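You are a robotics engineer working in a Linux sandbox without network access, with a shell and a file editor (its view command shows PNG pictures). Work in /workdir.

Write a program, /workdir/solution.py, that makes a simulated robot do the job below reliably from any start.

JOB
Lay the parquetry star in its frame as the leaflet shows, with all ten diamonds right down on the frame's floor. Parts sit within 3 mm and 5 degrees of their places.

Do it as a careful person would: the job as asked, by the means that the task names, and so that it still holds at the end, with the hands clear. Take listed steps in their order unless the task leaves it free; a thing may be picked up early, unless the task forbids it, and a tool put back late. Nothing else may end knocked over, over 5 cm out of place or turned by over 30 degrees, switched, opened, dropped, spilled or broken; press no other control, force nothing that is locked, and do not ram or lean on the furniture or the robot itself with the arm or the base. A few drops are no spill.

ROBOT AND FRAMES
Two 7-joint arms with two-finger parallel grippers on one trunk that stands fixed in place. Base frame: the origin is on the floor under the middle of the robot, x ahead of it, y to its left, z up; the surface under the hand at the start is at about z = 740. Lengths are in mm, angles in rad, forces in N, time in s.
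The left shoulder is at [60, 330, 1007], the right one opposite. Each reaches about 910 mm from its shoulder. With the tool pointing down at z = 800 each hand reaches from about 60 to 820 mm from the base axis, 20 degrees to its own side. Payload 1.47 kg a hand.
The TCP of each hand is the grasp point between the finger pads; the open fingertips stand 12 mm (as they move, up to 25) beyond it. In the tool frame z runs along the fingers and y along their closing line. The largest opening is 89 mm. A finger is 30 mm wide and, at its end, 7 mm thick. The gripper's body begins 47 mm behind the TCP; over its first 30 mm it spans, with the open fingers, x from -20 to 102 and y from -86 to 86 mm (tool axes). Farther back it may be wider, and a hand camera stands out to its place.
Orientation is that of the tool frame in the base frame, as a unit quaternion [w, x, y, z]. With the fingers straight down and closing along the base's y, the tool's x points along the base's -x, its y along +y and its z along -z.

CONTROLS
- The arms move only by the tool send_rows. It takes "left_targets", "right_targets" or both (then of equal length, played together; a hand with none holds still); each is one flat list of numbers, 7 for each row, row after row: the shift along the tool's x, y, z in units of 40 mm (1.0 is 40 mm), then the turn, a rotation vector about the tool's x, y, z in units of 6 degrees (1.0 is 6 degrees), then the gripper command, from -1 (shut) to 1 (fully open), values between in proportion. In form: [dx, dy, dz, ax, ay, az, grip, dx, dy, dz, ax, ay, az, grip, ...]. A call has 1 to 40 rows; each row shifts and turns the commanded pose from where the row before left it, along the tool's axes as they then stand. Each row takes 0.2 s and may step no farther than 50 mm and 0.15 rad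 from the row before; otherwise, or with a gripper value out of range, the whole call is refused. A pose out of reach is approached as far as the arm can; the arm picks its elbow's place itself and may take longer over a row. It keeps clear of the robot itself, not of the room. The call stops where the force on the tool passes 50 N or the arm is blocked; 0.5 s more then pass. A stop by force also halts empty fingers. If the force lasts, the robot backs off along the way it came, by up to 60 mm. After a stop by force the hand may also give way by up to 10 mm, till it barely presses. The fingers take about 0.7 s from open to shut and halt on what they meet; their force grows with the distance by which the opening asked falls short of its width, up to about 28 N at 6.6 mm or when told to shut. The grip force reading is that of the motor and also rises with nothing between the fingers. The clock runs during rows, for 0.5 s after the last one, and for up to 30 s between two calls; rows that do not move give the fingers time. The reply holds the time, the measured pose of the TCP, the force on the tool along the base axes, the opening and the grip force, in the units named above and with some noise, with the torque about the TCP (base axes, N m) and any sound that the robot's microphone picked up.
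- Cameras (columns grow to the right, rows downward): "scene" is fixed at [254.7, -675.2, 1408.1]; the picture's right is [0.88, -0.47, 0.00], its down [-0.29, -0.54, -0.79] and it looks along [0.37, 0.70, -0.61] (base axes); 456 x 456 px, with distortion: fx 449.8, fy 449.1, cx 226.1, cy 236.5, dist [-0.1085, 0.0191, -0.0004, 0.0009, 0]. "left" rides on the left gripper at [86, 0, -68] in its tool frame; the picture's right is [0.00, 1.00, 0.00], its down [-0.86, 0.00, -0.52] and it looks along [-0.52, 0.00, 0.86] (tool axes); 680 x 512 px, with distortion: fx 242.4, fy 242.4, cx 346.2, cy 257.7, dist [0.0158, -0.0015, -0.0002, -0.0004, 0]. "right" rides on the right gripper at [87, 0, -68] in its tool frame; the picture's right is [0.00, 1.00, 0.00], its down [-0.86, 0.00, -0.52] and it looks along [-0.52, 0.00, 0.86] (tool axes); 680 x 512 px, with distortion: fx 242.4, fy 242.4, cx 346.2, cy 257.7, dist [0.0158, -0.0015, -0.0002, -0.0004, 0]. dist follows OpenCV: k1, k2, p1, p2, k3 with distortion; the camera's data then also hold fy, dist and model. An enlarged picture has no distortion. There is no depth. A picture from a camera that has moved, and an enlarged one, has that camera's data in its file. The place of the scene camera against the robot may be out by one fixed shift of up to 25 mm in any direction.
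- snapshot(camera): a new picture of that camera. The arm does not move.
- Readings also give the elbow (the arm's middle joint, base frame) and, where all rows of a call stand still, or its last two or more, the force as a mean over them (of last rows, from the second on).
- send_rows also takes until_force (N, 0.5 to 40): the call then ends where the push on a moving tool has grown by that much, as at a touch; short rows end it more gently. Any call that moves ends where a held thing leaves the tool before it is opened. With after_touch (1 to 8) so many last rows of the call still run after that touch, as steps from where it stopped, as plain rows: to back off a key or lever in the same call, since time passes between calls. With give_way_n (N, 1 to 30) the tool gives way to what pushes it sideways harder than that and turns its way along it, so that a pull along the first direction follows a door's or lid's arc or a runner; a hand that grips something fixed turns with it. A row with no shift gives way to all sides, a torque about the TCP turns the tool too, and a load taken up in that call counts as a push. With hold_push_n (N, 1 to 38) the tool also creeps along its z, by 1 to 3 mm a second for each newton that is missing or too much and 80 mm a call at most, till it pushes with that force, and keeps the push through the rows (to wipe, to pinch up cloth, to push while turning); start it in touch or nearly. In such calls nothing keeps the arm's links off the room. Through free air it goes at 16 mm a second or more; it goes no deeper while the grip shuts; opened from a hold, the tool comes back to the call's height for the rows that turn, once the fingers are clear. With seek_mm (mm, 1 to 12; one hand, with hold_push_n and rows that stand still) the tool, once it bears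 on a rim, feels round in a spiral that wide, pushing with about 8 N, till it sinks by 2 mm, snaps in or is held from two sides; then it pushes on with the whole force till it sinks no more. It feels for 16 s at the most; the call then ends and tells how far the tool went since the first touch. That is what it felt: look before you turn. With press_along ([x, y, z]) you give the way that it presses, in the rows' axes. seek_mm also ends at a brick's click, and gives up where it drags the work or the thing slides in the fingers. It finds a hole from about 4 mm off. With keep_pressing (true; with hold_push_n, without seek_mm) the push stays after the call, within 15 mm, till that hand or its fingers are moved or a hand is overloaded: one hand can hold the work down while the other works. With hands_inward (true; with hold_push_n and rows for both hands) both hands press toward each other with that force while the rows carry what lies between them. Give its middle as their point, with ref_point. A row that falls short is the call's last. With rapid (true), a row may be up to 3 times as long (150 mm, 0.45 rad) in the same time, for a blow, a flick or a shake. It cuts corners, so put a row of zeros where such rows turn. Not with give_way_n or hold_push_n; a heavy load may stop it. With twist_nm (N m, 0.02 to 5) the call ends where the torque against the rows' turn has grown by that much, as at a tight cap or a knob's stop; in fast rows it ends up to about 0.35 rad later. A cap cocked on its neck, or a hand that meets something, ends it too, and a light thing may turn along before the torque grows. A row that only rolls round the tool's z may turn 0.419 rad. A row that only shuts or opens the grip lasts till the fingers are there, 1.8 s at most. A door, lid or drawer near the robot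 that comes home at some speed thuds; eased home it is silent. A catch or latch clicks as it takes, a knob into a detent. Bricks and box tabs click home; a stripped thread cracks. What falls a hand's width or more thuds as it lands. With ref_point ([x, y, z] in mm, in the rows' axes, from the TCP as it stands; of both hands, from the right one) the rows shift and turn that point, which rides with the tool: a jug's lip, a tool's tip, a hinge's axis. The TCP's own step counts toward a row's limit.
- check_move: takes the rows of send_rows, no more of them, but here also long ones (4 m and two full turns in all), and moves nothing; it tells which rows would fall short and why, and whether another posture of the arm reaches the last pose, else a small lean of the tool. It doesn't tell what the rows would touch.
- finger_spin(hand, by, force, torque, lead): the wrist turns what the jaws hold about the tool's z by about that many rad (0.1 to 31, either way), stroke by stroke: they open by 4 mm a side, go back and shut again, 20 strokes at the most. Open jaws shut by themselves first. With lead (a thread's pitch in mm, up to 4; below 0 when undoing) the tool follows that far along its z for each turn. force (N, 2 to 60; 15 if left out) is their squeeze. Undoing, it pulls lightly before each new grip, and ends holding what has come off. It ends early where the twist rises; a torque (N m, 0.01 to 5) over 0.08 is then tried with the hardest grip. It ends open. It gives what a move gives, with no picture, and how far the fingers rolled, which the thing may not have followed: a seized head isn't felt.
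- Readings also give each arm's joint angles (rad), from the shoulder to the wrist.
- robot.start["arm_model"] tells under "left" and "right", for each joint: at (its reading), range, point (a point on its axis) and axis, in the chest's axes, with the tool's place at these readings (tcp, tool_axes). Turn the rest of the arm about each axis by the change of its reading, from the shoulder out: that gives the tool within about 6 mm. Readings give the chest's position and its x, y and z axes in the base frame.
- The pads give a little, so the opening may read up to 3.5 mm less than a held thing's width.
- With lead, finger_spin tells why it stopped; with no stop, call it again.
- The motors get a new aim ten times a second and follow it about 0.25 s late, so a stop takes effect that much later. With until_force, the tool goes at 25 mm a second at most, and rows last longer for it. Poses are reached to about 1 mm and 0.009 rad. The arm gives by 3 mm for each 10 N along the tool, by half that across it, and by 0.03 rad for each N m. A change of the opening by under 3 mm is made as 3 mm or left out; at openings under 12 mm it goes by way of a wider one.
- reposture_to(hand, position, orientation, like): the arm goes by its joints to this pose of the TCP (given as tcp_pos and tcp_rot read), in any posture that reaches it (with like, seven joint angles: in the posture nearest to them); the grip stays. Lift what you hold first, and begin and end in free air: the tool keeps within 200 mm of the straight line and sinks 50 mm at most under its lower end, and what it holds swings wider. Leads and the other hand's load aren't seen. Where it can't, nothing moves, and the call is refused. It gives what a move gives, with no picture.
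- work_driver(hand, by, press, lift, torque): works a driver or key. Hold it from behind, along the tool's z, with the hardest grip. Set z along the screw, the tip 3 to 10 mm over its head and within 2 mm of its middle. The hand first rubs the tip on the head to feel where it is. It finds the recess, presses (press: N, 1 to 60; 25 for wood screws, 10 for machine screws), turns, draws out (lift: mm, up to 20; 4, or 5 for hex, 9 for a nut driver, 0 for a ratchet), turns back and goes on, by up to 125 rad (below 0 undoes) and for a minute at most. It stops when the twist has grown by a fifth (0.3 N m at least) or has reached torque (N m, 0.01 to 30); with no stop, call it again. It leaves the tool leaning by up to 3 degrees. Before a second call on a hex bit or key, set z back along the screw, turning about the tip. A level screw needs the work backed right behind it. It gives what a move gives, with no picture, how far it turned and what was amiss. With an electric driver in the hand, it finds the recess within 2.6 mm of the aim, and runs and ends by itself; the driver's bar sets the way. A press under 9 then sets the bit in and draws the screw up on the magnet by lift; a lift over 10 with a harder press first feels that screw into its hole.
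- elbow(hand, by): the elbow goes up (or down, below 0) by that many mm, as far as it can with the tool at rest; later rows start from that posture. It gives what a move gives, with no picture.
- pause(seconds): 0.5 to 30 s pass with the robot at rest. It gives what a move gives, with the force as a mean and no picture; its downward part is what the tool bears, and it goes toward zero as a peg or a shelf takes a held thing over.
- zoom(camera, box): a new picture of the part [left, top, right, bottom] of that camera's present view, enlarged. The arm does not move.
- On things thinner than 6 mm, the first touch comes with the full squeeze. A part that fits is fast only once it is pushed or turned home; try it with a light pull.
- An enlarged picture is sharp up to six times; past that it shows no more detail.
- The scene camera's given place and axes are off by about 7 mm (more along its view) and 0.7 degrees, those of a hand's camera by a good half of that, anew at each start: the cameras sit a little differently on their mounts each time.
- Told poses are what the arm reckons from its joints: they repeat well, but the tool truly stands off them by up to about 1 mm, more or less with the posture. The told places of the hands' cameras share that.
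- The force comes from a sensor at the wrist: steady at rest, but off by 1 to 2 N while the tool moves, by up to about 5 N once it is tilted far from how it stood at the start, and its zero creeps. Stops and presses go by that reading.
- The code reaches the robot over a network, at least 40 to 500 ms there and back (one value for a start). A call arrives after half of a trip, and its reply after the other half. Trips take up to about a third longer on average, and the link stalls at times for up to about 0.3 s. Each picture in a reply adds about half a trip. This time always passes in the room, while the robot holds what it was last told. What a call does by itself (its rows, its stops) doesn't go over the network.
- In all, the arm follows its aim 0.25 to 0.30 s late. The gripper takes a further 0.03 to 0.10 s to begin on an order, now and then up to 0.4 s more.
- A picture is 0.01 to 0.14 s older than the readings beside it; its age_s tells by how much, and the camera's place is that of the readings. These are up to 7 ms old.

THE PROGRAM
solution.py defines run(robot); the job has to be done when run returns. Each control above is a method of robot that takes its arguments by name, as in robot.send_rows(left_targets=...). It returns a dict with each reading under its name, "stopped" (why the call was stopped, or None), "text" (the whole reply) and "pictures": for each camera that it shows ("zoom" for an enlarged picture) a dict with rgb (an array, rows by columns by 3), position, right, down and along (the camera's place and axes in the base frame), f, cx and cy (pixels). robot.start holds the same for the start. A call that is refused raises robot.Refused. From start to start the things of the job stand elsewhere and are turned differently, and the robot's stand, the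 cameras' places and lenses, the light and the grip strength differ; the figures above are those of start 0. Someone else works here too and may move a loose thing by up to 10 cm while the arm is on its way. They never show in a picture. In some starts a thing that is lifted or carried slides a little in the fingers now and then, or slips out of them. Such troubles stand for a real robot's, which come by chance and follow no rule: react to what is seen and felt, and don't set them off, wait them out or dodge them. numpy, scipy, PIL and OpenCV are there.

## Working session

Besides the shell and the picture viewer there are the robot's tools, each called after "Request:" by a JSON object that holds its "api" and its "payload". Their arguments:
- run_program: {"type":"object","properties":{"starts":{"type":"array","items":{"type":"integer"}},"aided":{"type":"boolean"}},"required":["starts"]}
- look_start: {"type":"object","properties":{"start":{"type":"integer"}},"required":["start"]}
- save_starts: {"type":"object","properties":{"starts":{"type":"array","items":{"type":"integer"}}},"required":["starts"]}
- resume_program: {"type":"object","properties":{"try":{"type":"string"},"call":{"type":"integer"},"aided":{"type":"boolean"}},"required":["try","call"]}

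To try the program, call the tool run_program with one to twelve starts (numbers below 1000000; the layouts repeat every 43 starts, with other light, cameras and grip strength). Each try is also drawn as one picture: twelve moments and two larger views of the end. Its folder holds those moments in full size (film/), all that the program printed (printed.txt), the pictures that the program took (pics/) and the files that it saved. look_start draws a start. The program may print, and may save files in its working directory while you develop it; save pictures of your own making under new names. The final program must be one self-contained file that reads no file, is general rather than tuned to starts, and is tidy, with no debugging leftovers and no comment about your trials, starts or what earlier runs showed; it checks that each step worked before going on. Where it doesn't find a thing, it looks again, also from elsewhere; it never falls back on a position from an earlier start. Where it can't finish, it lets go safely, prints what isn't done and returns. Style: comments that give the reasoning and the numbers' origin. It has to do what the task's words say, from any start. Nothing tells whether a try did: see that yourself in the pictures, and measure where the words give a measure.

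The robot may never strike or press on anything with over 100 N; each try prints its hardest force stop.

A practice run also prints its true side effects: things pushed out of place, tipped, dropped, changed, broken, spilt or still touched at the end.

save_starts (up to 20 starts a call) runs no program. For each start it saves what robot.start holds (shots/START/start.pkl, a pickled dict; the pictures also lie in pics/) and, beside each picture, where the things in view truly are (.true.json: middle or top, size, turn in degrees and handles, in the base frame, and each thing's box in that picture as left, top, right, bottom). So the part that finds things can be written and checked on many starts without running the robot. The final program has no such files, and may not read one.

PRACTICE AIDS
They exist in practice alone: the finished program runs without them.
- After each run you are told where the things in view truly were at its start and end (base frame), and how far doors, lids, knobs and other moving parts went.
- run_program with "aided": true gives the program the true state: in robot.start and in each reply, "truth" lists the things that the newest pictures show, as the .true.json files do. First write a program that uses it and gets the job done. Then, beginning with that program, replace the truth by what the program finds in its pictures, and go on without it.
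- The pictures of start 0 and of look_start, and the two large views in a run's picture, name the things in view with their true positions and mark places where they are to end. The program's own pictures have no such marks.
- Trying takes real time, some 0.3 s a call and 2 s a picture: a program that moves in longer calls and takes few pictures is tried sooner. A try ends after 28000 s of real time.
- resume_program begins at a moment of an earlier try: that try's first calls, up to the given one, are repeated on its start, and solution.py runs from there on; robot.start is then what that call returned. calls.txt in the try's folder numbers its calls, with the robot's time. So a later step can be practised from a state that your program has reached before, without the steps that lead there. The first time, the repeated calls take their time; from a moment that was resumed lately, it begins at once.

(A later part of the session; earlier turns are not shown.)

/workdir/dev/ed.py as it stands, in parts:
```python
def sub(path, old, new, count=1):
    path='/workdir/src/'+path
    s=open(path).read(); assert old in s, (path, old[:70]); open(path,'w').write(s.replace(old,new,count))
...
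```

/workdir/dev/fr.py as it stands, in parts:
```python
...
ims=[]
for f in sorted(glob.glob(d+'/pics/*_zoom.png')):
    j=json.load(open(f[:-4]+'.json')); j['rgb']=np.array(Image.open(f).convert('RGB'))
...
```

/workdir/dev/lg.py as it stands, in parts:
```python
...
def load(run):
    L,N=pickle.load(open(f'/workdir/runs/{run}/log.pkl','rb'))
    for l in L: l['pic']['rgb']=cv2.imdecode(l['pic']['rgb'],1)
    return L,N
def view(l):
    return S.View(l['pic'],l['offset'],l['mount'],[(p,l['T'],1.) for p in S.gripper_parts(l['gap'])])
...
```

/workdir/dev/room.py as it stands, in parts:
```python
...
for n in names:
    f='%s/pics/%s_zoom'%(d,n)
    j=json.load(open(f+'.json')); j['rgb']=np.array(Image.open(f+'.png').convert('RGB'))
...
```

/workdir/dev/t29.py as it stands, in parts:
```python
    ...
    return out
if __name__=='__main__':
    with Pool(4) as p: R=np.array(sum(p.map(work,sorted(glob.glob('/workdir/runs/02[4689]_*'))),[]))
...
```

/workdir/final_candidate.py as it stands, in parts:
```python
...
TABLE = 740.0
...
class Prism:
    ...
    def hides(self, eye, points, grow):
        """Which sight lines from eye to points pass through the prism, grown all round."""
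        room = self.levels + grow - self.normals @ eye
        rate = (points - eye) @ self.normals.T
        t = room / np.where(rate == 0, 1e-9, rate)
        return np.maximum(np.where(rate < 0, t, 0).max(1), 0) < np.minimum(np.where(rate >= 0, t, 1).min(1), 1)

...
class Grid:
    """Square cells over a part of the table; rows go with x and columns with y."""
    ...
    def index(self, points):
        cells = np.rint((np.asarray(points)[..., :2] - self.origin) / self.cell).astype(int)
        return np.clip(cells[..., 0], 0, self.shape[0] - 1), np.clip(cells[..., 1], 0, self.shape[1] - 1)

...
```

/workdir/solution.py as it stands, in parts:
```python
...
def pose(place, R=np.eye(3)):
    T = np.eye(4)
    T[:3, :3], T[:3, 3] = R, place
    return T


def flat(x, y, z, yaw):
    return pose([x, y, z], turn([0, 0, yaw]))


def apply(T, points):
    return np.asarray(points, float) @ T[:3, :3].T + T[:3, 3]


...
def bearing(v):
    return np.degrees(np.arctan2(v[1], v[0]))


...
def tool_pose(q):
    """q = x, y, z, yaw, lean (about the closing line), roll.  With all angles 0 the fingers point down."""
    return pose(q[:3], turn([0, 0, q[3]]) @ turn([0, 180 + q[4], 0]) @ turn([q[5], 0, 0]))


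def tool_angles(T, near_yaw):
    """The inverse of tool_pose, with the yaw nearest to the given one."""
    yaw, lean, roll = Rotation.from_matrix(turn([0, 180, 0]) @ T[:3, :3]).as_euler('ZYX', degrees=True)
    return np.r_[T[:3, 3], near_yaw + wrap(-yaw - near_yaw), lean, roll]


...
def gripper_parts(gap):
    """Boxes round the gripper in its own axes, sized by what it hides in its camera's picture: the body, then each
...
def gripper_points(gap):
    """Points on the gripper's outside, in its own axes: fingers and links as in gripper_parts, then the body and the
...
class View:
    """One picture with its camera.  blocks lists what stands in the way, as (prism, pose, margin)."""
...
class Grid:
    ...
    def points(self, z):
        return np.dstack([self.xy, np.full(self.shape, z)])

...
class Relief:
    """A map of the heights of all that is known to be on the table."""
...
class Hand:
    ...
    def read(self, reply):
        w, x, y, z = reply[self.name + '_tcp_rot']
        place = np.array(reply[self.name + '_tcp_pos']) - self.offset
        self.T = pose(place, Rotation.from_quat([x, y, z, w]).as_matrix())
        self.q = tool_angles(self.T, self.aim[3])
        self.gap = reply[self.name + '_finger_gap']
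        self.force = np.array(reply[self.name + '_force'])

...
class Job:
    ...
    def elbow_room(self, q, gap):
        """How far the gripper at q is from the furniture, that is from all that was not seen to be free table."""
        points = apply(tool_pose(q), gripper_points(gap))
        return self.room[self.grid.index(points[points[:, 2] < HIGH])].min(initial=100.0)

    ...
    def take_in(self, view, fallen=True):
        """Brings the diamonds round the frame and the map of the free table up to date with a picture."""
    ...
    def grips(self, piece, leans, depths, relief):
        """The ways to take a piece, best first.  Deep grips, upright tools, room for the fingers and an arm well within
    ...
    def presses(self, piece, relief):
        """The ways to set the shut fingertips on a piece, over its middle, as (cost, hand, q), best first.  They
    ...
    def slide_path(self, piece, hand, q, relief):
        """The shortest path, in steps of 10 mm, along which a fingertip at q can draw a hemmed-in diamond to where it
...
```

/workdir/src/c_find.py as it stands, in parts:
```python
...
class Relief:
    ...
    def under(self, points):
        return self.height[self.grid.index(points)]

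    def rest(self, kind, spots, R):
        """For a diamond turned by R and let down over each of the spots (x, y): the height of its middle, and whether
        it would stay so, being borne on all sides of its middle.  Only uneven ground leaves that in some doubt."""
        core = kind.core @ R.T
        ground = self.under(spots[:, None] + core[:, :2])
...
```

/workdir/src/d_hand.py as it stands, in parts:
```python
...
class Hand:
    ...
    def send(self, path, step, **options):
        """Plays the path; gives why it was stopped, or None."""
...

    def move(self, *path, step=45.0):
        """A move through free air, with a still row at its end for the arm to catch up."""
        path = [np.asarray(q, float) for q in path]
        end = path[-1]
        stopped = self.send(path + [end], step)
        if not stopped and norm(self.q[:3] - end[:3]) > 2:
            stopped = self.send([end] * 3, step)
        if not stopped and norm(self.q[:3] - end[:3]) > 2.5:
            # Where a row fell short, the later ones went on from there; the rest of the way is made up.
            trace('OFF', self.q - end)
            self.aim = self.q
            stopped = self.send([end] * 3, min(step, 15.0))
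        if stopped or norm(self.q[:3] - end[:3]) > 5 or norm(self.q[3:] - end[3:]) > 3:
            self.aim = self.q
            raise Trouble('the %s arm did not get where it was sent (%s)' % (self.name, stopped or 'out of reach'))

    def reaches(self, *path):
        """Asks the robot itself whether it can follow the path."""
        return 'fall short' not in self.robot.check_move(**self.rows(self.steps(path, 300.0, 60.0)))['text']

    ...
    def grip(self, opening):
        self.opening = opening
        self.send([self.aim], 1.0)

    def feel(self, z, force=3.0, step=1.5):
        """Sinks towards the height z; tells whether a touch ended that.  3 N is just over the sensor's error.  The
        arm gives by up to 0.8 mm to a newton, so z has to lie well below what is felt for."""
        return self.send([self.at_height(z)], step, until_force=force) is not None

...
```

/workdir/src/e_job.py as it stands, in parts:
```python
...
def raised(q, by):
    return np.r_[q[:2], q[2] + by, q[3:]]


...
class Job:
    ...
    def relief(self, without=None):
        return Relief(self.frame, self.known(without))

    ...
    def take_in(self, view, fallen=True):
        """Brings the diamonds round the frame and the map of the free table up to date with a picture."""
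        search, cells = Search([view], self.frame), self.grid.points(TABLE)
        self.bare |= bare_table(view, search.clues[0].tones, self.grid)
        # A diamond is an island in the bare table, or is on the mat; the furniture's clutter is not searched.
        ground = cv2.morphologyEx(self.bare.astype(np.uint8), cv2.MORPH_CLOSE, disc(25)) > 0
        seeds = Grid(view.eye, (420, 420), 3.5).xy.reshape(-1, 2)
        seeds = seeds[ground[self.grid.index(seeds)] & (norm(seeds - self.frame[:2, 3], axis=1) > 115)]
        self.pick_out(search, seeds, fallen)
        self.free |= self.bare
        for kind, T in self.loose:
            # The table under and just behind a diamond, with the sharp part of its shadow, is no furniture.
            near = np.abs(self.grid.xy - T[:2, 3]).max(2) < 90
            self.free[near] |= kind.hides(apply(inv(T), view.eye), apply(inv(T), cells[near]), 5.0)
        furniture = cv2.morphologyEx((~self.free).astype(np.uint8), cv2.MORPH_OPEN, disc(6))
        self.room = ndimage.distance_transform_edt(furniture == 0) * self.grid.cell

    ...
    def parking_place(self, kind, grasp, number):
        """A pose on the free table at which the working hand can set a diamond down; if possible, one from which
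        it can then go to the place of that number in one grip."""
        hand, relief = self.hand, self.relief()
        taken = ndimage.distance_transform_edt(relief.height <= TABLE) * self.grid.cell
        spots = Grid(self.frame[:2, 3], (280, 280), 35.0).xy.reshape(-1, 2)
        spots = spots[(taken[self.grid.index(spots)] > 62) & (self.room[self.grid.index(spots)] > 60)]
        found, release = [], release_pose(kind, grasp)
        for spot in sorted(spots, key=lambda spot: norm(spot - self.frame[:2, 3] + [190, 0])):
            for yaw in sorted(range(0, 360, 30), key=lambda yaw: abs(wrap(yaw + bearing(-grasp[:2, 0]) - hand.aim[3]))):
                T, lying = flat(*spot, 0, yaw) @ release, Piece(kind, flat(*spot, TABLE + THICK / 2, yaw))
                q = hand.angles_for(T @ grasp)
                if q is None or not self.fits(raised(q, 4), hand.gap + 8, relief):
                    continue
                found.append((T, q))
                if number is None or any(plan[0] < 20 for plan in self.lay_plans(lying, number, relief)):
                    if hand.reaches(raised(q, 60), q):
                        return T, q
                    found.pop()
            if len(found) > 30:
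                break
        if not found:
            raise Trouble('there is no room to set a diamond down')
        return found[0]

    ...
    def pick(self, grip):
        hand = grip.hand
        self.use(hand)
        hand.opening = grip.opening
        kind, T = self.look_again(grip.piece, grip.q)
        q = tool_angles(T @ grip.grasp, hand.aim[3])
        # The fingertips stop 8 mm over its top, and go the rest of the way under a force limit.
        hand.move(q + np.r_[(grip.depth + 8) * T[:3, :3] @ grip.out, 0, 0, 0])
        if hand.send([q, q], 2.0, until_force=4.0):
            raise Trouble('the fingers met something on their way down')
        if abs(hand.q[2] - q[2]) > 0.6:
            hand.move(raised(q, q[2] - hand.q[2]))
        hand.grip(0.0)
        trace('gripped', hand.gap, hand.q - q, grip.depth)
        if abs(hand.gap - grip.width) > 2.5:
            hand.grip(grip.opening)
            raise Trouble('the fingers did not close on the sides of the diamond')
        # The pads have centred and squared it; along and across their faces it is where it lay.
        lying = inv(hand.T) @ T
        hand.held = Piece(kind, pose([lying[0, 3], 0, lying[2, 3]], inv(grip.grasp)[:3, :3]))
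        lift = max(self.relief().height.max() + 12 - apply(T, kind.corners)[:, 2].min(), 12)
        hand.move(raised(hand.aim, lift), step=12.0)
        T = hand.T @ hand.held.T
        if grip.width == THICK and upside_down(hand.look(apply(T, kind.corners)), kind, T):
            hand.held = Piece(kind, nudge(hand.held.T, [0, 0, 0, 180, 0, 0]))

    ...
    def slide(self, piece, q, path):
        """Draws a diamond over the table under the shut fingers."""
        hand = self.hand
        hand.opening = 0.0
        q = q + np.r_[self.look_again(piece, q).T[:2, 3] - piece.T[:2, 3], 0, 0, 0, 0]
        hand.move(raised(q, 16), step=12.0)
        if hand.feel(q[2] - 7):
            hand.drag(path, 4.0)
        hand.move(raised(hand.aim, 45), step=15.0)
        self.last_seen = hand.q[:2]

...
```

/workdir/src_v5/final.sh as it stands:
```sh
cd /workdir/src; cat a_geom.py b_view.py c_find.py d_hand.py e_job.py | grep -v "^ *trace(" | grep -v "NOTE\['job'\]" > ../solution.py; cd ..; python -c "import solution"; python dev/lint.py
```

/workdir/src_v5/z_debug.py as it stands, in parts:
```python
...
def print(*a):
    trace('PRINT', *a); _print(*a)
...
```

View /tmp/room.png

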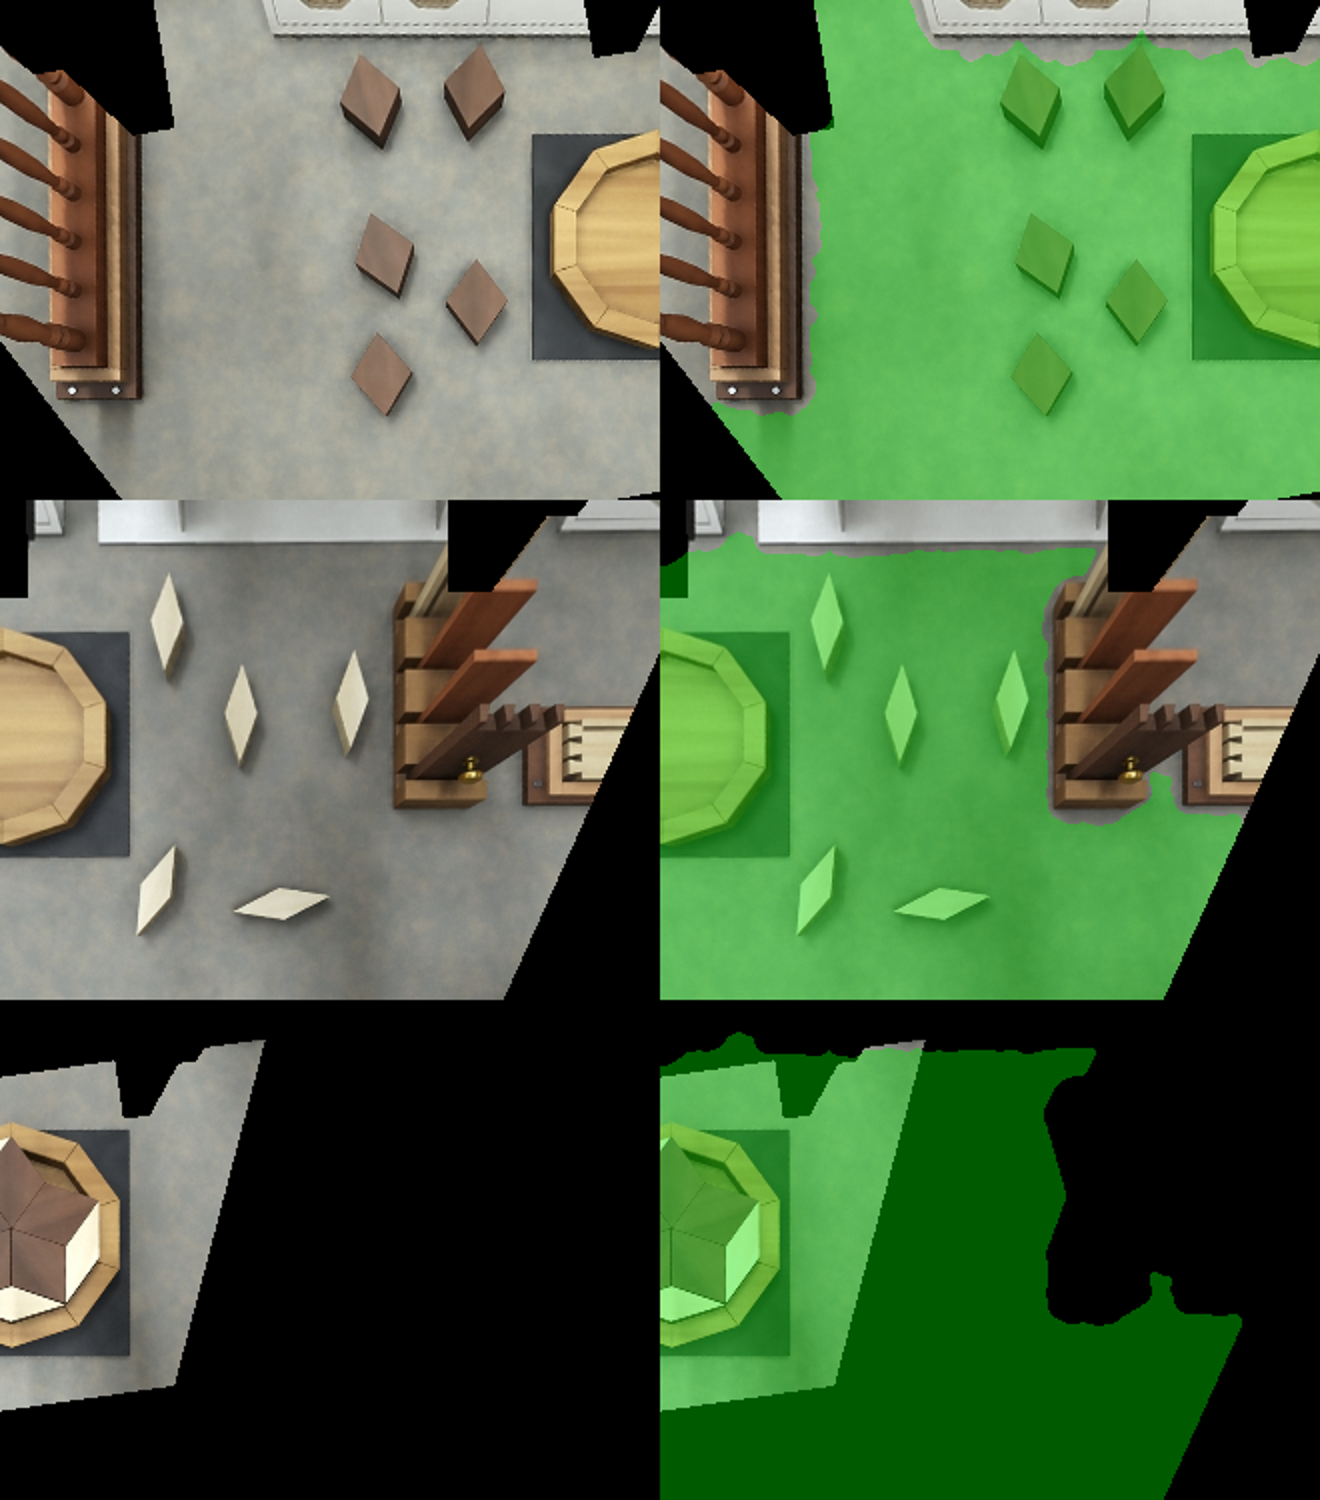

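```bash
cd /workdir && python - <<'EOF'
import json,glob,numpy as np
for f in sorted(glob.glob('runs/035_start989230/pics/*_zoom.json')):
    j=json.load(open(f)); print(f[-13:-10],np.round(j['position']).astype(int).tolist(),int(j['f']),end=' | ')
import sys; sys.path.insert(0,'.')
import solution as S
print()
for n in ('326','338','351'):
    j=json.load(open('runs/035_start989230/pics/%s_zoom.json'%n))
    axes=S.Rotation.from_matrix(np.c_[j['right'],j['down'],j['along']]).as_matrix()
    tool=S.pose(j['position'],axes)@S.inv(S.pose([86.5, 0, -68], np.c_[[0, 1, 0], [-0.855, 0, -0.519], [-0.519, 0, 0.855]]))
    q=S.tool_angles(tool,0); print(n,np.round(q,1))
    q[2]-=75
    for gap in (45,37):
        P=S.apply(S.tool_pose(q),S.gripper_points(gap)); P=P[P[:,2]<S.HIGH]; print(gap,np.round(P[np.argsort(P[:,1])[:4]]).tolist())
EOF
```

```text
005 [364, 85, 1127] 379 | 013 [665, 13, 969] 419 | 015 [582, -26, 913] 376 | 018 [452, 14, 998] 689 | 020 [459, 257, 1130] 365 | 030 [668, 84, 967] 422 | 032 [585, 124, 911] 364 | 035 [454, 83, 996] 685 | 037 [455, -182, 1126] 373 | 045 [507, 169, 922] 814 | 056 [605, 1, 887] 461 | 077 [540, 53, 984] 424 | 081 [570, 242, 921] 809 | 090 [674, 8, 888] 461 | 106 [541, 53, 984] 423 | 110 [442, 257, 920] 804 | 117 [515, 75, 887] 461 | 133 [540, 53, 984] 424 | 136 [690, 176, 908] 799 | 144 [571, -66, 874] 461 | 160 [540, 53, 984] 424 | 163 [742, 242, 931] 810 | 170 [646, 279, 1029] 365 | 173 [703, 236, 923] 814 | 182 [637, 133, 1029] 353 | 185 [706, 168, 923] 810 | 192 [718, -38, 889] 461 | 207 [549, 13, 985] 364 | 210 [462, -300, 922] 640 | 216 [714, 8, 892] 461 | 235 [541, 54, 983] 422 | 238 [402, -87, 922] 636 | 246 [544, 63, 892] 461 | 264 [540, 54, 984] 426 | 269 [737, -153, 921] 640 | 276 [542, 132, 889] 461 | 295 [540, 36, 982] 377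 | 298 [655, -74, 914] 630 | 305 [539, 41, 882] 461 | 323 [540, 35, 982] 380 | 326 [591, -255, 927] 649 | 334 [597, -204, 1027] 352 | 338 [752, -258, 921] 640 | 348 [654, -173, 1028] 372 | 351 [751, -258, 920] 640 | 359 [570, -135, 1027] 380 | 362 [757, -180, 927] 646 | 369 [751, 59, 894] 461 | 387 [540, 35, 982] 377 | 
326 [ 6.669e+02 -2.836e+02  8.526e+02 -2.040e+01  4.200e+00  4.000e-01]
45 [[669.0, -352.0, 853.0], [665.0, -351.0, 802.0], [662.0, -350.0, 854.0], [704.0, -349.0, 954.0]]
37 [[704.0, -349.0, 954.0], [670.0, -349.0, 853.0], [666.0, -348.0, 802.0], [664.0, -346.0, 854.0]]
338 [ 6.682e+02 -2.818e+02  8.529e+02 -1.642e+02 -2.000e-01 -3.000e-01]
45 [[667.0, -349.0, 803.0], [667.0, -349.0, 855.0], [673.0, -347.0, 803.0], [673.0, -347.0, 855.0]]
37 [[665.0, -345.0, 803.0], [665.0, -345.0, 855.0], [672.0, -344.0, 803.0], [672.0, -343.0, 855.0]]
351 [ 6.678e+02 -2.825e+02  8.527e+02 -1.641e+02 -2.000e-01 -4.000e-01]
45 [[666.0, -350.0, 803.0], [666.0, -349.0, 855.0], [673.0, -348.0, 803.0], [673.0, -348.0, 855.0]]
37 [[665.0, -346.0, 803.0], [665.0, -346.0, 855.0], [672.0, -344.0, 803.0], [672.0, -344.0, 855.0]]
```

```bash
cd /workdir && echo "survey only"; python dev/room.py runs/035_start989230 635 50 020 037 | tail -10; echo "with the far views"; python dev/room.py runs/035_start989230 635 50 020 037 170 182 | tail -10
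```

```text
survey only
-280 [51, 48, 48, 48, 48, 48, 48, 47, 46, 44, 44]
-290 [42, 38, 38, 38, 38, 38, 38, 37, 36, 34, 34]
-300 [33, 28, 28, 28, 29, 28, 29, 28, 26, 25, 24]
-310 [24, 18, 18, 18, 19, 18, 19, 19, 16, 16, 14]
-320 [15, 10, 10, 8, 10, 10, 10, 10, 6, 7, 4]
-330 [8, 0, 0, 0, 0, 0, 0, 0, 0, 0, 0]
-340 [4, 0, 0, 0, 0, 0, 0, 0, 0, 0, 0]
-350 [0, 0, 0, 0, 0, 0, 0, 0, 0, 0, 0]
-360 [0, 0, 0, 0, 0, 0, 0, 0, 0, 0, 0]
-370 [0, 0, 0, 0, 0, 0, 0, 0, 0, 0, 0]
with the far views
-280 [51, 48, 48, 54, 64, 74, 79, 67, 54, 46, 44]
-290 [42, 38, 38, 45, 56, 64, 69, 60, 46, 36, 34]
-300 [33, 28, 28, 36, 48, 55, 60, 54, 39, 27, 24]
-310 [24, 18, 18, 28, 39, 46, 50, 44, 32, 18, 14]
-320 [15, 10, 10, 21, 29, 36, 40, 35, 27, 11, 4]
-330 [8, 0, 2, 13, 20, 27, 31, 26, 20, 5, 0]
-340 [4, 0, 0, 4, 10, 17, 21, 16, 10, 4, 0]
-350 [0, 0, 0, 0, 2, 8, 12, 6, 2, 0, 0]
-360 [0, 0, 0, 0, 0, 0, 2, 0, 0, 0, 0]
-370 [0, 0, 0, 0, 0, 0, 0, 0, 0, 0, 0]
```

```bash
cd /workdir && cp -r src src_v6 && PYTHONPATH=dev python - <<'EOF'
from ed import sub
sub('e_job.py', """        for kind, T in self.loose:
            # The table under and just behind a diamond, with the sharp part of its shadow, is no furniture.
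            near = np.abs(self.grid.xy - T[:2, 3]).max(2) < 90
            self.free[near] |= kind.hides(apply(inv(T), view.eye), apply(inv(T), cells[near]), 5.0)
""", """        # The table under and just behind a diamond, with the sharp part of its shadow, is no furniture.  That is
        # trusted for 15 mm only: in a slanting view a diamond hides much more, and furniture may stand there.
        near = self.relief().clearance() < 15
        for kind, T in self.loose:
            self.free[near] |= kind.hides(apply(inv(T), view.eye), apply(inv(T), cells[near]), 5.0)
""")
sub('e_job.py', """        taken = ndimage.distance_transform_edt(relief.height <= TABLE) * self.grid.cell
        spots = Grid(self.frame[:2, 3], (280, 280), 35.0).xy.reshape(-1, 2)
        spots = spots[(taken[self.grid.index(spots)] > 62) & (self.room[self.grid.index(spots)] > 60)]
""", """        spots = Grid(self.frame[:2, 3], (280, 280), 35.0).xy.reshape(-1, 2)
        spots = spots[((relief.clearance() > 62) & (self.room > 60))[self.grid.index(spots)]]
""")
sub('c_find.py', """        return self.height[self.grid.index(points)]
""", """        return self.height[self.grid.index(points)]

    def clearance(self):
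        \"\"\"How far each cell is from the nearest known thing.\"\"\"
        return ndimage.distance_transform_edt(self.height <= TABLE) * self.grid.cell
""")
sub('d_hand.py', """    def move(self, *path, step=45.0):
        \"\"\"A move through free air, with a still row at its end for the arm to catch up.\"\"\"
        path = [np.asarray(q, float) for q in path]
        end = path[-1]
        stopped = self.send(path + [end], step)
        if not stopped and norm(self.q[:3] - end[:3]) > 2:
            stopped = self.send([end] * 3, step)
""", """    def move(self, *path, step=45.0, **options):
        \"\"\"A move through free air, with a still row at its end for the arm to catch up.\"\"\"
        path = [np.asarray(q, float) for q in path]
        end = path[-1]
        stopped = self.send(path + [end], step, **options)
        if not stopped and norm(self.q[:3] - end[:3]) > 2:
            stopped = self.send([end] * 3, step, **options)
""")
sub('d_hand.py', """            stopped = self.send([end] * 3, min(step, 15.0))
""", """            stopped = self.send([end] * 3, min(step, 15.0), **options)
""")
sub('d_hand.py', """    def reaches(self, *path):
""", """    def approach(self, q):
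        \"\"\"A move down among the things on the table.  It ends at a touch of 6 N, which is three times the error
        of the moving sensor; 5 mm a row is the most that the arm goes under a force limit.\"\"\"
        self.move(q, step=5.0, until_force=6.0)

    def reaches(self, *path):
""")
sub('e_job.py', """        # The fingertips stop 8 mm over its top, and go the rest of the way under a force limit.
        hand.move(q + np.r_[(grip.depth + 8) * T[:3, :3] @ grip.out, 0, 0, 0])
""", """        # The fingertips stop 8 mm over its top, and go the rest of the way more gently still.
        hand.approach(q + np.r_[(grip.depth + 8) * T[:3, :3] @ grip.out, 0, 0, 0])
""")
sub('e_job.py', """        hand.move(raised(q, 16), step=12.0)
        if hand.feel(q[2] - 7):
""", """        hand.approach(raised(q, 16))
        if hand.feel(q[2] - 7):
""")
EOF
grep -n "def move\|def send\|Hand\." src/z_debug.py; sh src/final.sh; echo "with the far views"; python dev/room.py runs/035_start989230 635 50 020 037 170 182 | tail -10;  python dev/room.py runs/035_start989230 635 50 020 037 >/dev/null
```

```text
13:_look = Hand.look
28:Hand.look = _lk
1624 lines
with the far views
-280 [51, 48, 48, 48, 48, 48, 48, 47, 46, 44, 44]
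-290 [42, 38, 38, 38, 38, 38, 38, 37, 36, 34, 34]
-300 [33, 28, 28, 28, 29, 28, 29, 28, 26, 25, 24]
-310 [24, 18, 18, 18, 19, 18, 19, 19, 16, 16, 14]
-320 [15, 10, 10, 8, 10, 10, 10, 10, 6, 7, 4]
-330 [8, 0, 0, 0, 0, 0, 0, 0, 0, 0, 0]
-340 [4, 0, 0, 0, 0, 0, 0, 0, 0, 0, 0]
-350 [0, 0, 0, 0, 0, 0, 0, 0, 0, 0, 0]
-360 [0, 0, 0, 0, 0, 0, 0, 0, 0, 0, 0]
-370 [0, 0, 0, 0, 0, 0, 0, 0, 0, 0, 0]
```

View /tmp/room.png

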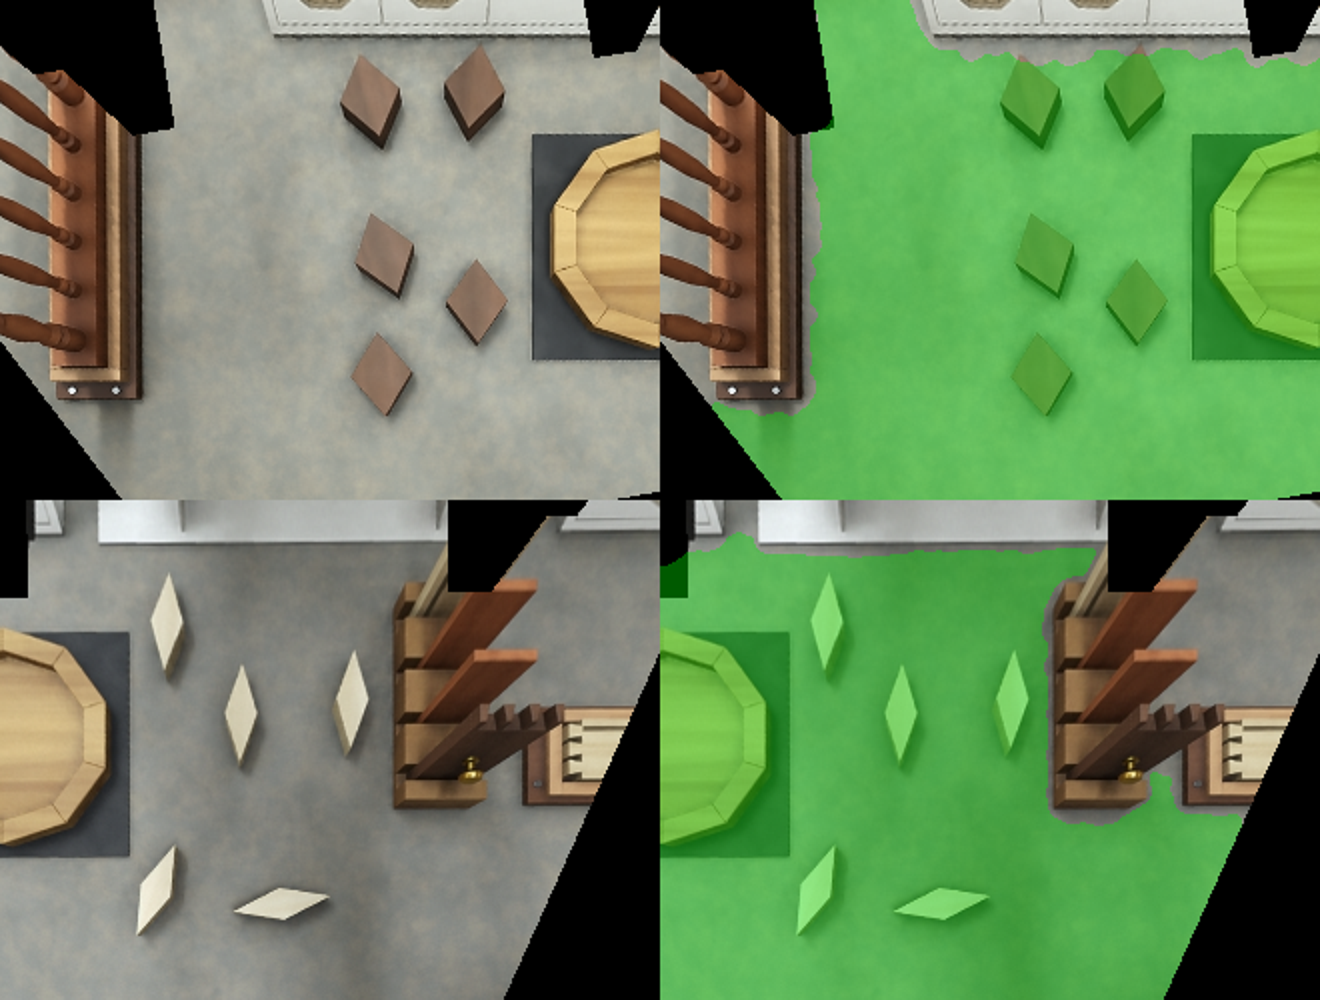

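Request:
{"api": "run_program", "payload": {"starts": [989230,85,376951,990181,489,262150]}}

```text
start 989230: the program ran to its end; ended at 601 s after 319 calls; force stops 0; side effects: none; picture: runs/036_start989230/film.png
truly, at the start (base frame, mm): broad diamond middle [577.0, 221.0, 750.0], turned -89.0 degrees; broad diamond middle [508.0, 312.0, 750.0], turned -85.0 degrees; broad diamond middle [622.0, 309.0, 750.0], turned -72.0 degrees; broad diamond middle [779.0, 223.0, 750.0], turned -98.0 degrees; broad diamond middle [771.0, 322.0, 750.0], turned -77.0 degrees; slim diamond middle [488.0, -95.0, 750.0], turned -113.0 degrees; slim diamond middle [475.0, -215.0, 750.0], turned -171.0 degrees; slim diamond middle [656.0, -176.0, 750.0], turned -91.0 degrees; slim diamond middle [743.0, -106.0, 750.0], turned -93.0 degrees; slim diamond middle [669.0, -282.0, 750.0], turned -92.0 degrees; ten-sided frame middle [635.0, 50.0, 752.0], turned -90.0 degrees; drawer front middle [585.0, -365.0, 808.0], turned 0.0 degrees; divider middle [645.0, -365.0, 800.0], turned 0.0 degrees; divider middle [695.0, -365.0, 800.0], turned 0.0 degrees; slotted block middle [670.0, -365.0, 755.0], turned 0.0 degrees; brass finial middle [538.0, 590.0, 895.0], turned -180.0 degrees
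truly, at the end (base frame, mm): broad diamond middle [603.0, 74.0, 761.0], turned -126.0 degrees; broad diamond middle [675.0, 51.0, 761.0], turned -90.0 degrees; broad diamond middle [648.0, 89.0, 761.0], turned -18.0 degrees; broad diamond middle [602.0, 27.0, 761.0], turned -54.0 degrees; broad diamond middle [646.0, 12.0, 761.0], turned 18.0 degrees; slim diamond middle [689.0, 88.0, 761.0], turned -144.0 degrees; slim diamond middle [615.0, 112.0, 761.0], turned 108.0 degrees; slim diamond middle [569.0, 50.0, 761.0], turned 0.0 degrees; slim diamond middle [614.0, -12.0, 761.0], turned -108.0 degrees; slim diamond middle [689.0, 12.0, 761.0], turned -36.0 degrees; drawer front middle [585.0, -365.0, 808.0], turned 0.0 degrees; brass finial middle [538.0, 590.0, 895.0], turned -180.0 degrees; divider middle [645.0, -365.0, 800.0], turned 0.0 degrees; spindle middle [584.0, 590.0, 816.0], turned -180.0 degrees; divider middle [695.0, -365.0, 800.0], turned 0.0 degrees; top rail middle [650.0, 590.0, 868.0], turned 180.0 degrees
Trying again: the fingers did not close on the sides of the diamond
The star is laid.

start 85: the program ran to its end; ended at 609 s after 326 calls; force stops 0; side effects: none; picture: runs/036_start85/film.png
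truly, at the start (base frame, mm): broad diamond middle [549.0, 137.0, 750.0], turned -100.0 degrees; broad diamond middle [624.0, 265.0, 750.0], turned -112.0 degrees; broad diamond middle [675.0, 178.0, 750.0], turned -86.0 degrees; broad diamond middle [771.0, 132.0, 750.0], turned -97.0 degrees; broad diamond middle [745.0, 263.0, 750.0], turned -68.0 degrees; slim diamond middle [567.0, -233.0, 750.0], turned -98.0 degrees; slim diamond middle [635.0, -327.0, 750.0], turned -85.0 degrees; slim diamond middle [685.0, -275.0, 750.0], turned -90.0 degrees; slim diamond middle [766.0, -220.0, 750.0], turned -109.0 degrees; slim diamond middle [672.0, -390.0, 750.0], turned -87.0 degrees; lower drawer side middle [620.0, -680.0, 755.0], turned -90.0 degrees; drawer front middle [585.0, -465.0, 808.0], turned 0.0 degrees; brass finial middle [538.0, 490.0, 895.0], turned -180.0 degrees; divider middle [645.0, -465.0, 800.0], turned 0.0 degrees; divider middle [695.0, -465.0, 800.0], turned 0.0 degrees; slotted block middle [670.0, -465.0, 755.0], turned 0.0 degrees
truly, at the end (base frame, mm): broad diamond middle [676.0, -51.0, 761.0], turned -90.0 degrees; broad diamond middle [603.0, -26.0, 761.0], turned -126.0 degrees; broad diamond middle [648.0, -13.0, 761.0], turned -18.0 degrees; broad diamond middle [648.0, -89.0, 761.0], turned -162.0 degrees; broad diamond middle [603.0, -73.0, 761.0], turned -54.0 degrees; slim diamond middle [688.0, -12.0, 761.0], turned -144.0 degrees; slim diamond middle [570.0, -50.0, 761.0], turned 0.0 degrees; slim diamond middle [615.0, 12.0, 761.0], turned -72.0 degrees; slim diamond middle [615.0, -112.0, 761.0], turned -108.0 degrees; slim diamond middle [672.0, -390.0, 750.0], turned -87.0 degrees; brass finial middle [538.0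, 490.0, 895.0], turned -180.0 degrees; spindle middle [584.0, 490.0, 816.0], turned -180.0 degrees; drawer front middle [585.0, -465.0, 808.0], turned 0.0 degrees; top rail middle [650.0, 490.0, 868.0], turned 180.0 degrees; spindle middle [628.0, 490.0, 816.0], turned 180.0 degrees; divider middle [645.0, -465.0, 800.0], turned 0.0 degrees
Trying again: the fingers met something on their way down
Trying again: no slim diamond can be taken
Trying again: no slim diamond can be taken
Trying again: no slim diamond can be taken
Trying again: no slim diamond can be taken
Trying again: no slim diamond can be taken
Trying again: no slim diamond can be taken
Trying again: no slim diamond can be taken
Trying again: no slim diamond can be taken
Trying again: no slim diamond can be taken
Trying again: no slim diamond can be taken
Trying again: no slim diamond can be taken
Trying again: no slim diamond can be taken
Trying again: no slim diamond can be taken
Trying again: no slim diamond can be taken
Trying again: no slim diamond can be taken
Not done: no diamond lies true in places [10].

start 376951: the program ran to its end; ended at 628 s after 323 calls; force stops 0; side effects: none; picture: runs/036_start376951/film.png
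truly, at the start (base frame, mm): broad diamond middle [506.0, 172.0, 750.0], turned -82.0 degrees; broad diamond middle [466.0, 303.0, 750.0], turned -105.0 degrees; broad diamond middle [594.0, 281.0, 750.0], turned -102.0 degrees; broad diamond middle [712.0, 168.0, 750.0], turned 171.0 degrees; broad diamond middle [715.0, 286.0, 750.0], turned -107.0 degrees; slim diamond middle [506.0, -183.0, 750.0], turned -87.0 degrees; slim diamond middle [393.0, -165.0, 750.0], turned -55.0 degrees; slim diamond middle [489.0, -259.0, 750.0], turned -116.0 degrees; slim diamond middle [642.0, -195.0, 750.0], turned -112.0 degrees; slim diamond middle [711.0, -331.0, 750.0], turned -86.0 degrees; brass finial middle [488.0, 540.0, 895.0], turned -180.0 degrees; top rail middle [600.0, 540.0, 868.0], turned 180.0 degrees; brass finial middle [712.0, 540.0, 895.0], turned -180.0 degrees; spindle middle [578.0, 540.0, 816.0], turned 180.0 degrees; spindle middle [534.0, 540.0, 816.0], turned -180.0 degrees; spindle middle [622.0, 540.0, 816.0], turned 180.0 degrees
truly, at the end (base frame, mm): broad diamond middle [625.0, 0.0, 761.0], turned -90.0 degrees; broad diamond middle [553.0, 24.0, 761.0], turned -126.0 degrees; broad diamond middle [598.0, 39.0, 761.0], turned -18.0 degrees; broad diamond middle [597.0, -38.0, 761.0], turned -162.0 degrees; broad diamond middle [552.0, -23.0, 761.0], turned -54.0 degrees; slim diamond middle [639.0, 38.0, 761.0], turned -144.0 degrees; slim diamond middle [565.0, 62.0, 761.0], turned -72.0 degrees; slim diamond middle [520.0, 0.0, 761.0], turned 180.0 degrees; slim diamond middle [565.0, -62.0, 761.0], turned -108.0 degrees; slim diamond middle [637.0, -39.0, 761.0], turned 144.0 degrees; brass finial middle [488.0, 540.0, 895.0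], turned -180.0 degrees; drawer front middle [535.0, -415.0, 808.0], turned 0.0 degrees; spindle middle [534.0, 540.0, 816.0], turned -180.0 degrees; divider middle [595.0, -415.0, 800.0], turned 0.0 degrees; top rail middle [600.0, 540.0, 868.0], turned 180.0 degrees; spindle middle [578.0, 540.0, 816.0], turned 180.0 degrees
Trying again: the fingers did not close on the sides of the diamond
Trying again: no slim diamond can be taken
The star is laid.

start 990181: the program ran to its end; ended at 615 s after 339 calls; force stops 0; side effects: none; picture: runs/036_start990181/film.png
truly, at the start (base frame, mm): broad diamond middle [485.0, 119.0, 750.0], turned -79.0 degrees; broad diamond middle [641.0, 274.0, 750.0], turned -103.0 degrees; broad diamond middle [641.0, 176.0, 750.0], turned -102.0 degrees; broad diamond middle [761.0, 128.0, 750.0], turned -96.0 degrees; broad diamond middle [751.0, 233.0, 750.0], turned -57.0 degrees; slim diamond middle [550.0, -239.0, 750.0], turned -83.0 degrees; slim diamond middle [529.0, -360.0, 750.0], turned -71.0 degrees; slim diamond middle [646.0, -318.0, 750.0], turned -85.0 degrees; slim diamond middle [759.0, -261.0, 750.0], turned -85.0 degrees; slim diamond middle [733.0, -375.0, 750.0], turned -99.0 degrees; brass finial middle [538.0, 490.0, 895.0], turned -180.0 degrees; drawer front middle [585.0, -465.0, 808.0], turned 0.0 degrees; ten-sided frame middle [635.0, -50.0, 752.0], turned -90.0 degrees; spindle middle [584.0, 490.0, 816.0], turned -180.0 degrees; top rail middle [650.0, 490.0, 868.0], turned 180.0 degrees; divider middle [645.0, -465.0, 800.0], turned 0.0 degrees
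truly, at the end (base frame, mm): broad diamond middle [676.0, -49.0, 761.0], turned -90.0 degrees; broad diamond middle [603.0, -26.0, 761.0], turned -126.0 degrees; broad diamond middle [648.0, -11.0, 761.0], turned -18.0 degrees; broad diamond middle [647.0, -88.0, 761.0], turned 18.0 degrees; broad diamond middle [602.0, -73.0, 761.0], turned -54.0 degrees; slim diamond middle [689.0, -12.0, 761.0], turned -144.0 degrees; slim diamond middle [615.0, -112.0, 761.0], turned -108.0 degrees; slim diamond middle [616.0, 12.0, 761.0], turned -72.0 degrees; slim diamond middle [570.0, -49.0, 761.0], turned 180.0 degrees; slim diamond middle [687.0, -88.0, 761.0], turned 143.0 degrees; brass finial middle [538.0, 490.0, 895.0], turned -180.0 degrees; spindle middle [584.0, 490.0, 816.0], turned -180.0 degrees; drawer front middle [585.0, -465.0, 808.0], turned 0.0 degrees; top rail middle [650.0, 490.0, 868.0], turned 180.0 degrees; spindle middle [628.0, 490.0, 816.0], turned 180.0 degrees; divider middle [645.0, -465.0, 800.0], turned 0.0 degrees
Trying again: the diamond slipped out of the fingers
Trying again: the fingers did not close on the sides of the diamond
The star is laid.

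start 489: the program ran to its end; ended at 703 s after 331 calls; force stops 0; side effects: none; picture: runs/036_start489/film.png
truly, at the start (base frame, mm): broad diamond middle [578.0, 268.0, 750.0], turned -77.0 degrees; broad diamond middle [570.0, 387.0, 750.0], turned -90.0 degrees; broad diamond middle [668.0, 362.0, 750.0], turned -90.0 degrees; broad diamond middle [752.0, 271.0, 750.0], turned -105.0 degrees; broad diamond middle [770.0, 375.0, 750.0], turned -83.0 degrees; slim diamond middle [616.0, -81.0, 750.0], turned -85.0 degrees; slim diamond middle [640.0, -214.0, 750.0], turned -99.0 degrees; slim diamond middle [662.0, -147.0, 750.0], turned -76.0 degrees; slim diamond middle [734.0, -56.0, 750.0], turned -85.0 degrees; slim diamond middle [770.0, -158.0, 750.0], turned -81.0 degrees; lower drawer side middle [620.0, -530.0, 755.0], turned -90.0 degrees; drawer front middle [585.0, -315.0, 808.0], turned 0.0 degrees; ten-sided frame middle [635.0, 100.0, 752.0], turned -90.0 degrees; divider middle [645.0, -315.0, 800.0], turned 0.0 degrees; brass finial middle [538.0, 640.0, 895.0], turned -180.0 degrees
truly, at the end (base frame, mm): broad diamond middle [603.0, 76.0, 761.0], turned -54.0 degrees; broad diamond middle [675.0, 100.0, 761.0], turned -90.0 degrees; broad diamond middle [648.0, 139.0, 761.0], turned -18.0 degrees; broad diamond middle [604.0, 124.0, 761.0], turned -127.0 degrees; broad diamond middle [648.0, 62.0, 761.0], turned 18.0 degrees; slim diamond middle [689.0, 138.0, 761.0], turned -144.0 degrees; slim diamond middle [688.0, 61.0, 761.0], turned 144.0 degrees; slim diamond middle [615.0, 162.0, 761.0], turned -72.0 degrees; slim diamond middle [571.0, 101.0, 761.0], turned 179.0 degrees; slim diamond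 middle [616.0, 38.0, 761.0], turned -108.0 degrees; drawer front middle [585.0, -315.0, 808.0], turned 0.0 degrees; brass finial middle [538.0, 640.0, 895.0], turned -180.0 degrees; divider middle [645.0, -315.0, 800.0], turned 0.0 degrees; divider middle [695.0, -315.0, 800.0], turned 0.0 degrees; lower drawer side middle [620.0, -530.0, 755.0], turned -90.0 degrees; slotted block middle [670.0, -315.0, 755.0], turned 0.0 degrees
Trying again: the diamond has slid in the fingers
The star is laid.

start 262150: the program ran to its end; ended at 566 s after 330 calls; force stops 0; side effects: none; picture: runs/036_start262150/film.png
truly, at the start (base frame, mm): broad diamond middle [469.0, 130.0, 750.0], turned -59.0 degrees; broad diamond middle [504.0, 276.0, 750.0], turned 153.0 degrees; broad diamond middle [610.0, 159.0, 750.0], turned -51.0 degrees; broad diamond middle [719.0, 142.0, 750.0], turned -97.0 degrees; broad diamond middle [633.0, 282.0, 750.0], turned -107.0 degrees; slim diamond middle [522.0, -231.0, 750.0], turned -96.0 degrees; slim diamond middle [564.0, -370.0, 750.0], turned -133.0 degrees; slim diamond middle [610.0, -280.0, 750.0], turned -92.0 degrees; slim diamond middle [702.0, -209.0, 750.0], turned -68.0 degrees; slim diamond middle [707.0, -351.0, 750.0], turned -81.0 degrees; ten-sided frame middle [585.0, -50.0, 752.0], turned -90.0 degrees; brass finial middle [488.0, 490.0, 895.0], turned -180.0 degrees; drawer front middle [535.0, -465.0, 808.0], turned 0.0 degrees; top rail middle [600.0, 490.0, 868.0], turned 180.0 degrees; spindle middle [534.0, 490.0, 816.0], turned -180.0 degrees; divider middle [595.0, -465.0, 800.0], turned 0.0 degrees
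truly, at the end (base frame, mm): broad diamond middle [625.0, -50.0, 761.0], turned -90.0 degrees; broad diamond middle [598.0, -11.0, 761.0], turned 162.0 degrees; broad diamond middle [552.0, -73.0, 761.0], turned -54.0 degrees; broad diamond middle [597.0, -88.0, 761.0], turned 18.0 degrees; broad diamond middle [552.0, -26.0, 761.0], turned -126.0 degrees; slim diamond middle [638.0, -11.0, 761.0], turned -144.0 degrees; slim diamond middle [520.0, -49.0, 761.0], turned 180.0 degrees; slim diamond middle [566.0, 12.0, 761.0], turned -71.0 degrees; slim diamond middle [638.0, -87.0, 761.0], turned -36.0 degrees; slim diamond middle [565.0, -112.0, 761.0], turned -108.0 degrees; brass finial middle [488.0, 490.0, 895.0], turned -180.0 degrees; spindle middle [534.0, 490.0, 816.0], turned -180.0 degrees; drawer front middle [535.0, -465.0, 808.0], turned 0.0 degrees; top rail middle [600.0, 490.0, 868.0], turned 180.0 degrees; spindle middle [578.0, 490.0, 816.0], turned 180.0 degrees; divider middle [595.0, -465.0, 800.0], turned 0.0 degrees
The star is laid.
```

```bash
cd /workdir && cat > dev/plan.py <<'EOF'
import sys, json, numpy as np, types
from PIL import Image
sys.path.insert(0,'/workdir')
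import solution as S
def make(d,cx,cy,names):
    start={}
    for n in ('left','right'):
        start.update({n+'_tcp_rot':[0,0,1,0],n+'_tcp_pos':[400,0,1000],n+'_finger_gap':88.8,n+'_force':[0,0,0]})
    job=S.Job(types.SimpleNamespace(start=start,Refused=KeyError))
    job.frame=S.flat(cx,cy,S.RIM,0)
    job.grid=S.Relief(job.frame,[]).grid
    job.bare=np.abs(S.apply(S.inv(job.frame), job.grid.points(S.RIM))[..., :2]).max(2) < S.MAT_HALF+4
    job.free,job.room=job.bare.copy(),np.zeros(job.grid.shape)
    for n in names:
        f='%s/pics/%s_zoom'%(d,n)
        j=json.load(open(f+'.json')); j['rgb']=np.array(Image.open(f+'.png').convert('RGB'))
        v=S.View(j,np.zeros(3),np.zeros(6),[])
        tool=v.told@S.inv(S.pose([86.5, 0, -68], np.c_[[0, 1, 0], [-0.855, 0, -0.519], [-0.519, 0, 0.855]]))
        v.blocks=[(p,tool,1.0) for p in S.gripper_parts(88.8)]
        job.take_in(v,False)
    job.hand=job.hands[1]
    return job
if __name__=='__main__':
    job=make(sys.argv[1],float(sys.argv[2]),float(sys.argv[3]),sys.argv[4:])
    p=min((p for p in job.loose),key=lambda p:p.T[1,3]); print(np.round(p.T[:3,3]),S.bearing(p.T[:,0]))
    job.loose=[p]
    for y in range(-385,-440,-8): print(y,[int(job.room[job.grid.index(np.array([x,y]))]) for x in range(580,780,20)])
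    rel=job.relief(p)
    print('grips',len(job.grips(p,(0,6,-6,12,-12,18,-18,24,-24),S.FETCH_DEPTHS+(4.0,),rel)))
    pr=job.presses(p,rel); print('presses',len(pr))
    for c,h,q in pr[:8]: print(round(c),h.name,np.round(q),job.elbow_room(q,0),job.slide_path(p,h,q,rel))
EOF
ls runs/036_start85/pics | grep png | tr '\n' ' ' | sed 's/_zoom.png//g'; echo; python dev/plan.py runs/036_start85 635 -50 022 039; sed -n 280,326p runs/036_start85/calls.txt | awk '{printf "%s:%s:%s ", $1,$2,substr($4,1,2)}'
```

```text
000_left.png 000_right.png 000_scene.png 005 014 017 020 022 034 037 039 042 046 055 072 078 087 104 107 117 133 137 145 164 167 173 176 194 201 220 231 234 241 258 261 268 286 290 297 313 316 323 341 343 345 348 350 352 354 356 359 361 363 365 367 370 372 
[ 771. -216.  751.] 161.30380214974738
-385 [0, 0, 0, 0, 0, 0, 0, 0, 0, 0]
-393 [0, 0, 0, 0, 0, 0, 0, 0, 0, 0]
-401 [0, 0, 0, 0, 0, 0, 0, 0, 0, 0]
-409 [0, 0, 0, 0, 0, 0, 0, 0, 0, 0]
-417 [0, 0, 0, 0, 0, 0, 0, 0, 0, 0]
-425 [0, 0, 0, 0, 0, 0, 0, 0, 0, 0]
-433 [0, 0, 0, 0, 0, 0, 0, 0, 0, 0]
grips 0
presses 0
280:492.4:zo 281:493.6:se 282:495.5:se 283:496.7:se 284:497.8:se 285:498.9:se 286:500.0:se 287:501.1:se 288:503.3:se 289:504.4:se 290:506.2:se 291:506.5:ch 292:508.0:se 293:509.4:se 294:512.6:se 295:514.1:se 296:515.6:se 297:515.7:zo 298:519.0:se 299:519.2:zo 300:524.0:se 301:524.2:zo 302:530.6:se 303:530.7:zo 304:537.2:se 305:537.3:zo 306:542.3:se 307:542.4:zo 308:548.6:se 309:548.8:zo 310:557.0:se 311:557.1:zo 312:562.4:se 313:562.6:zo 314:568.9:se 315:569.1:zo 316:576.9:se 317:577.0:zo 318:581.6:se 319:581.8:zo 320:588.5:se 321:588.7:zo 322:596.9:se 323:597.0:zo 324:602.6:se 325:602.8:zo 326:608.5:se 
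```

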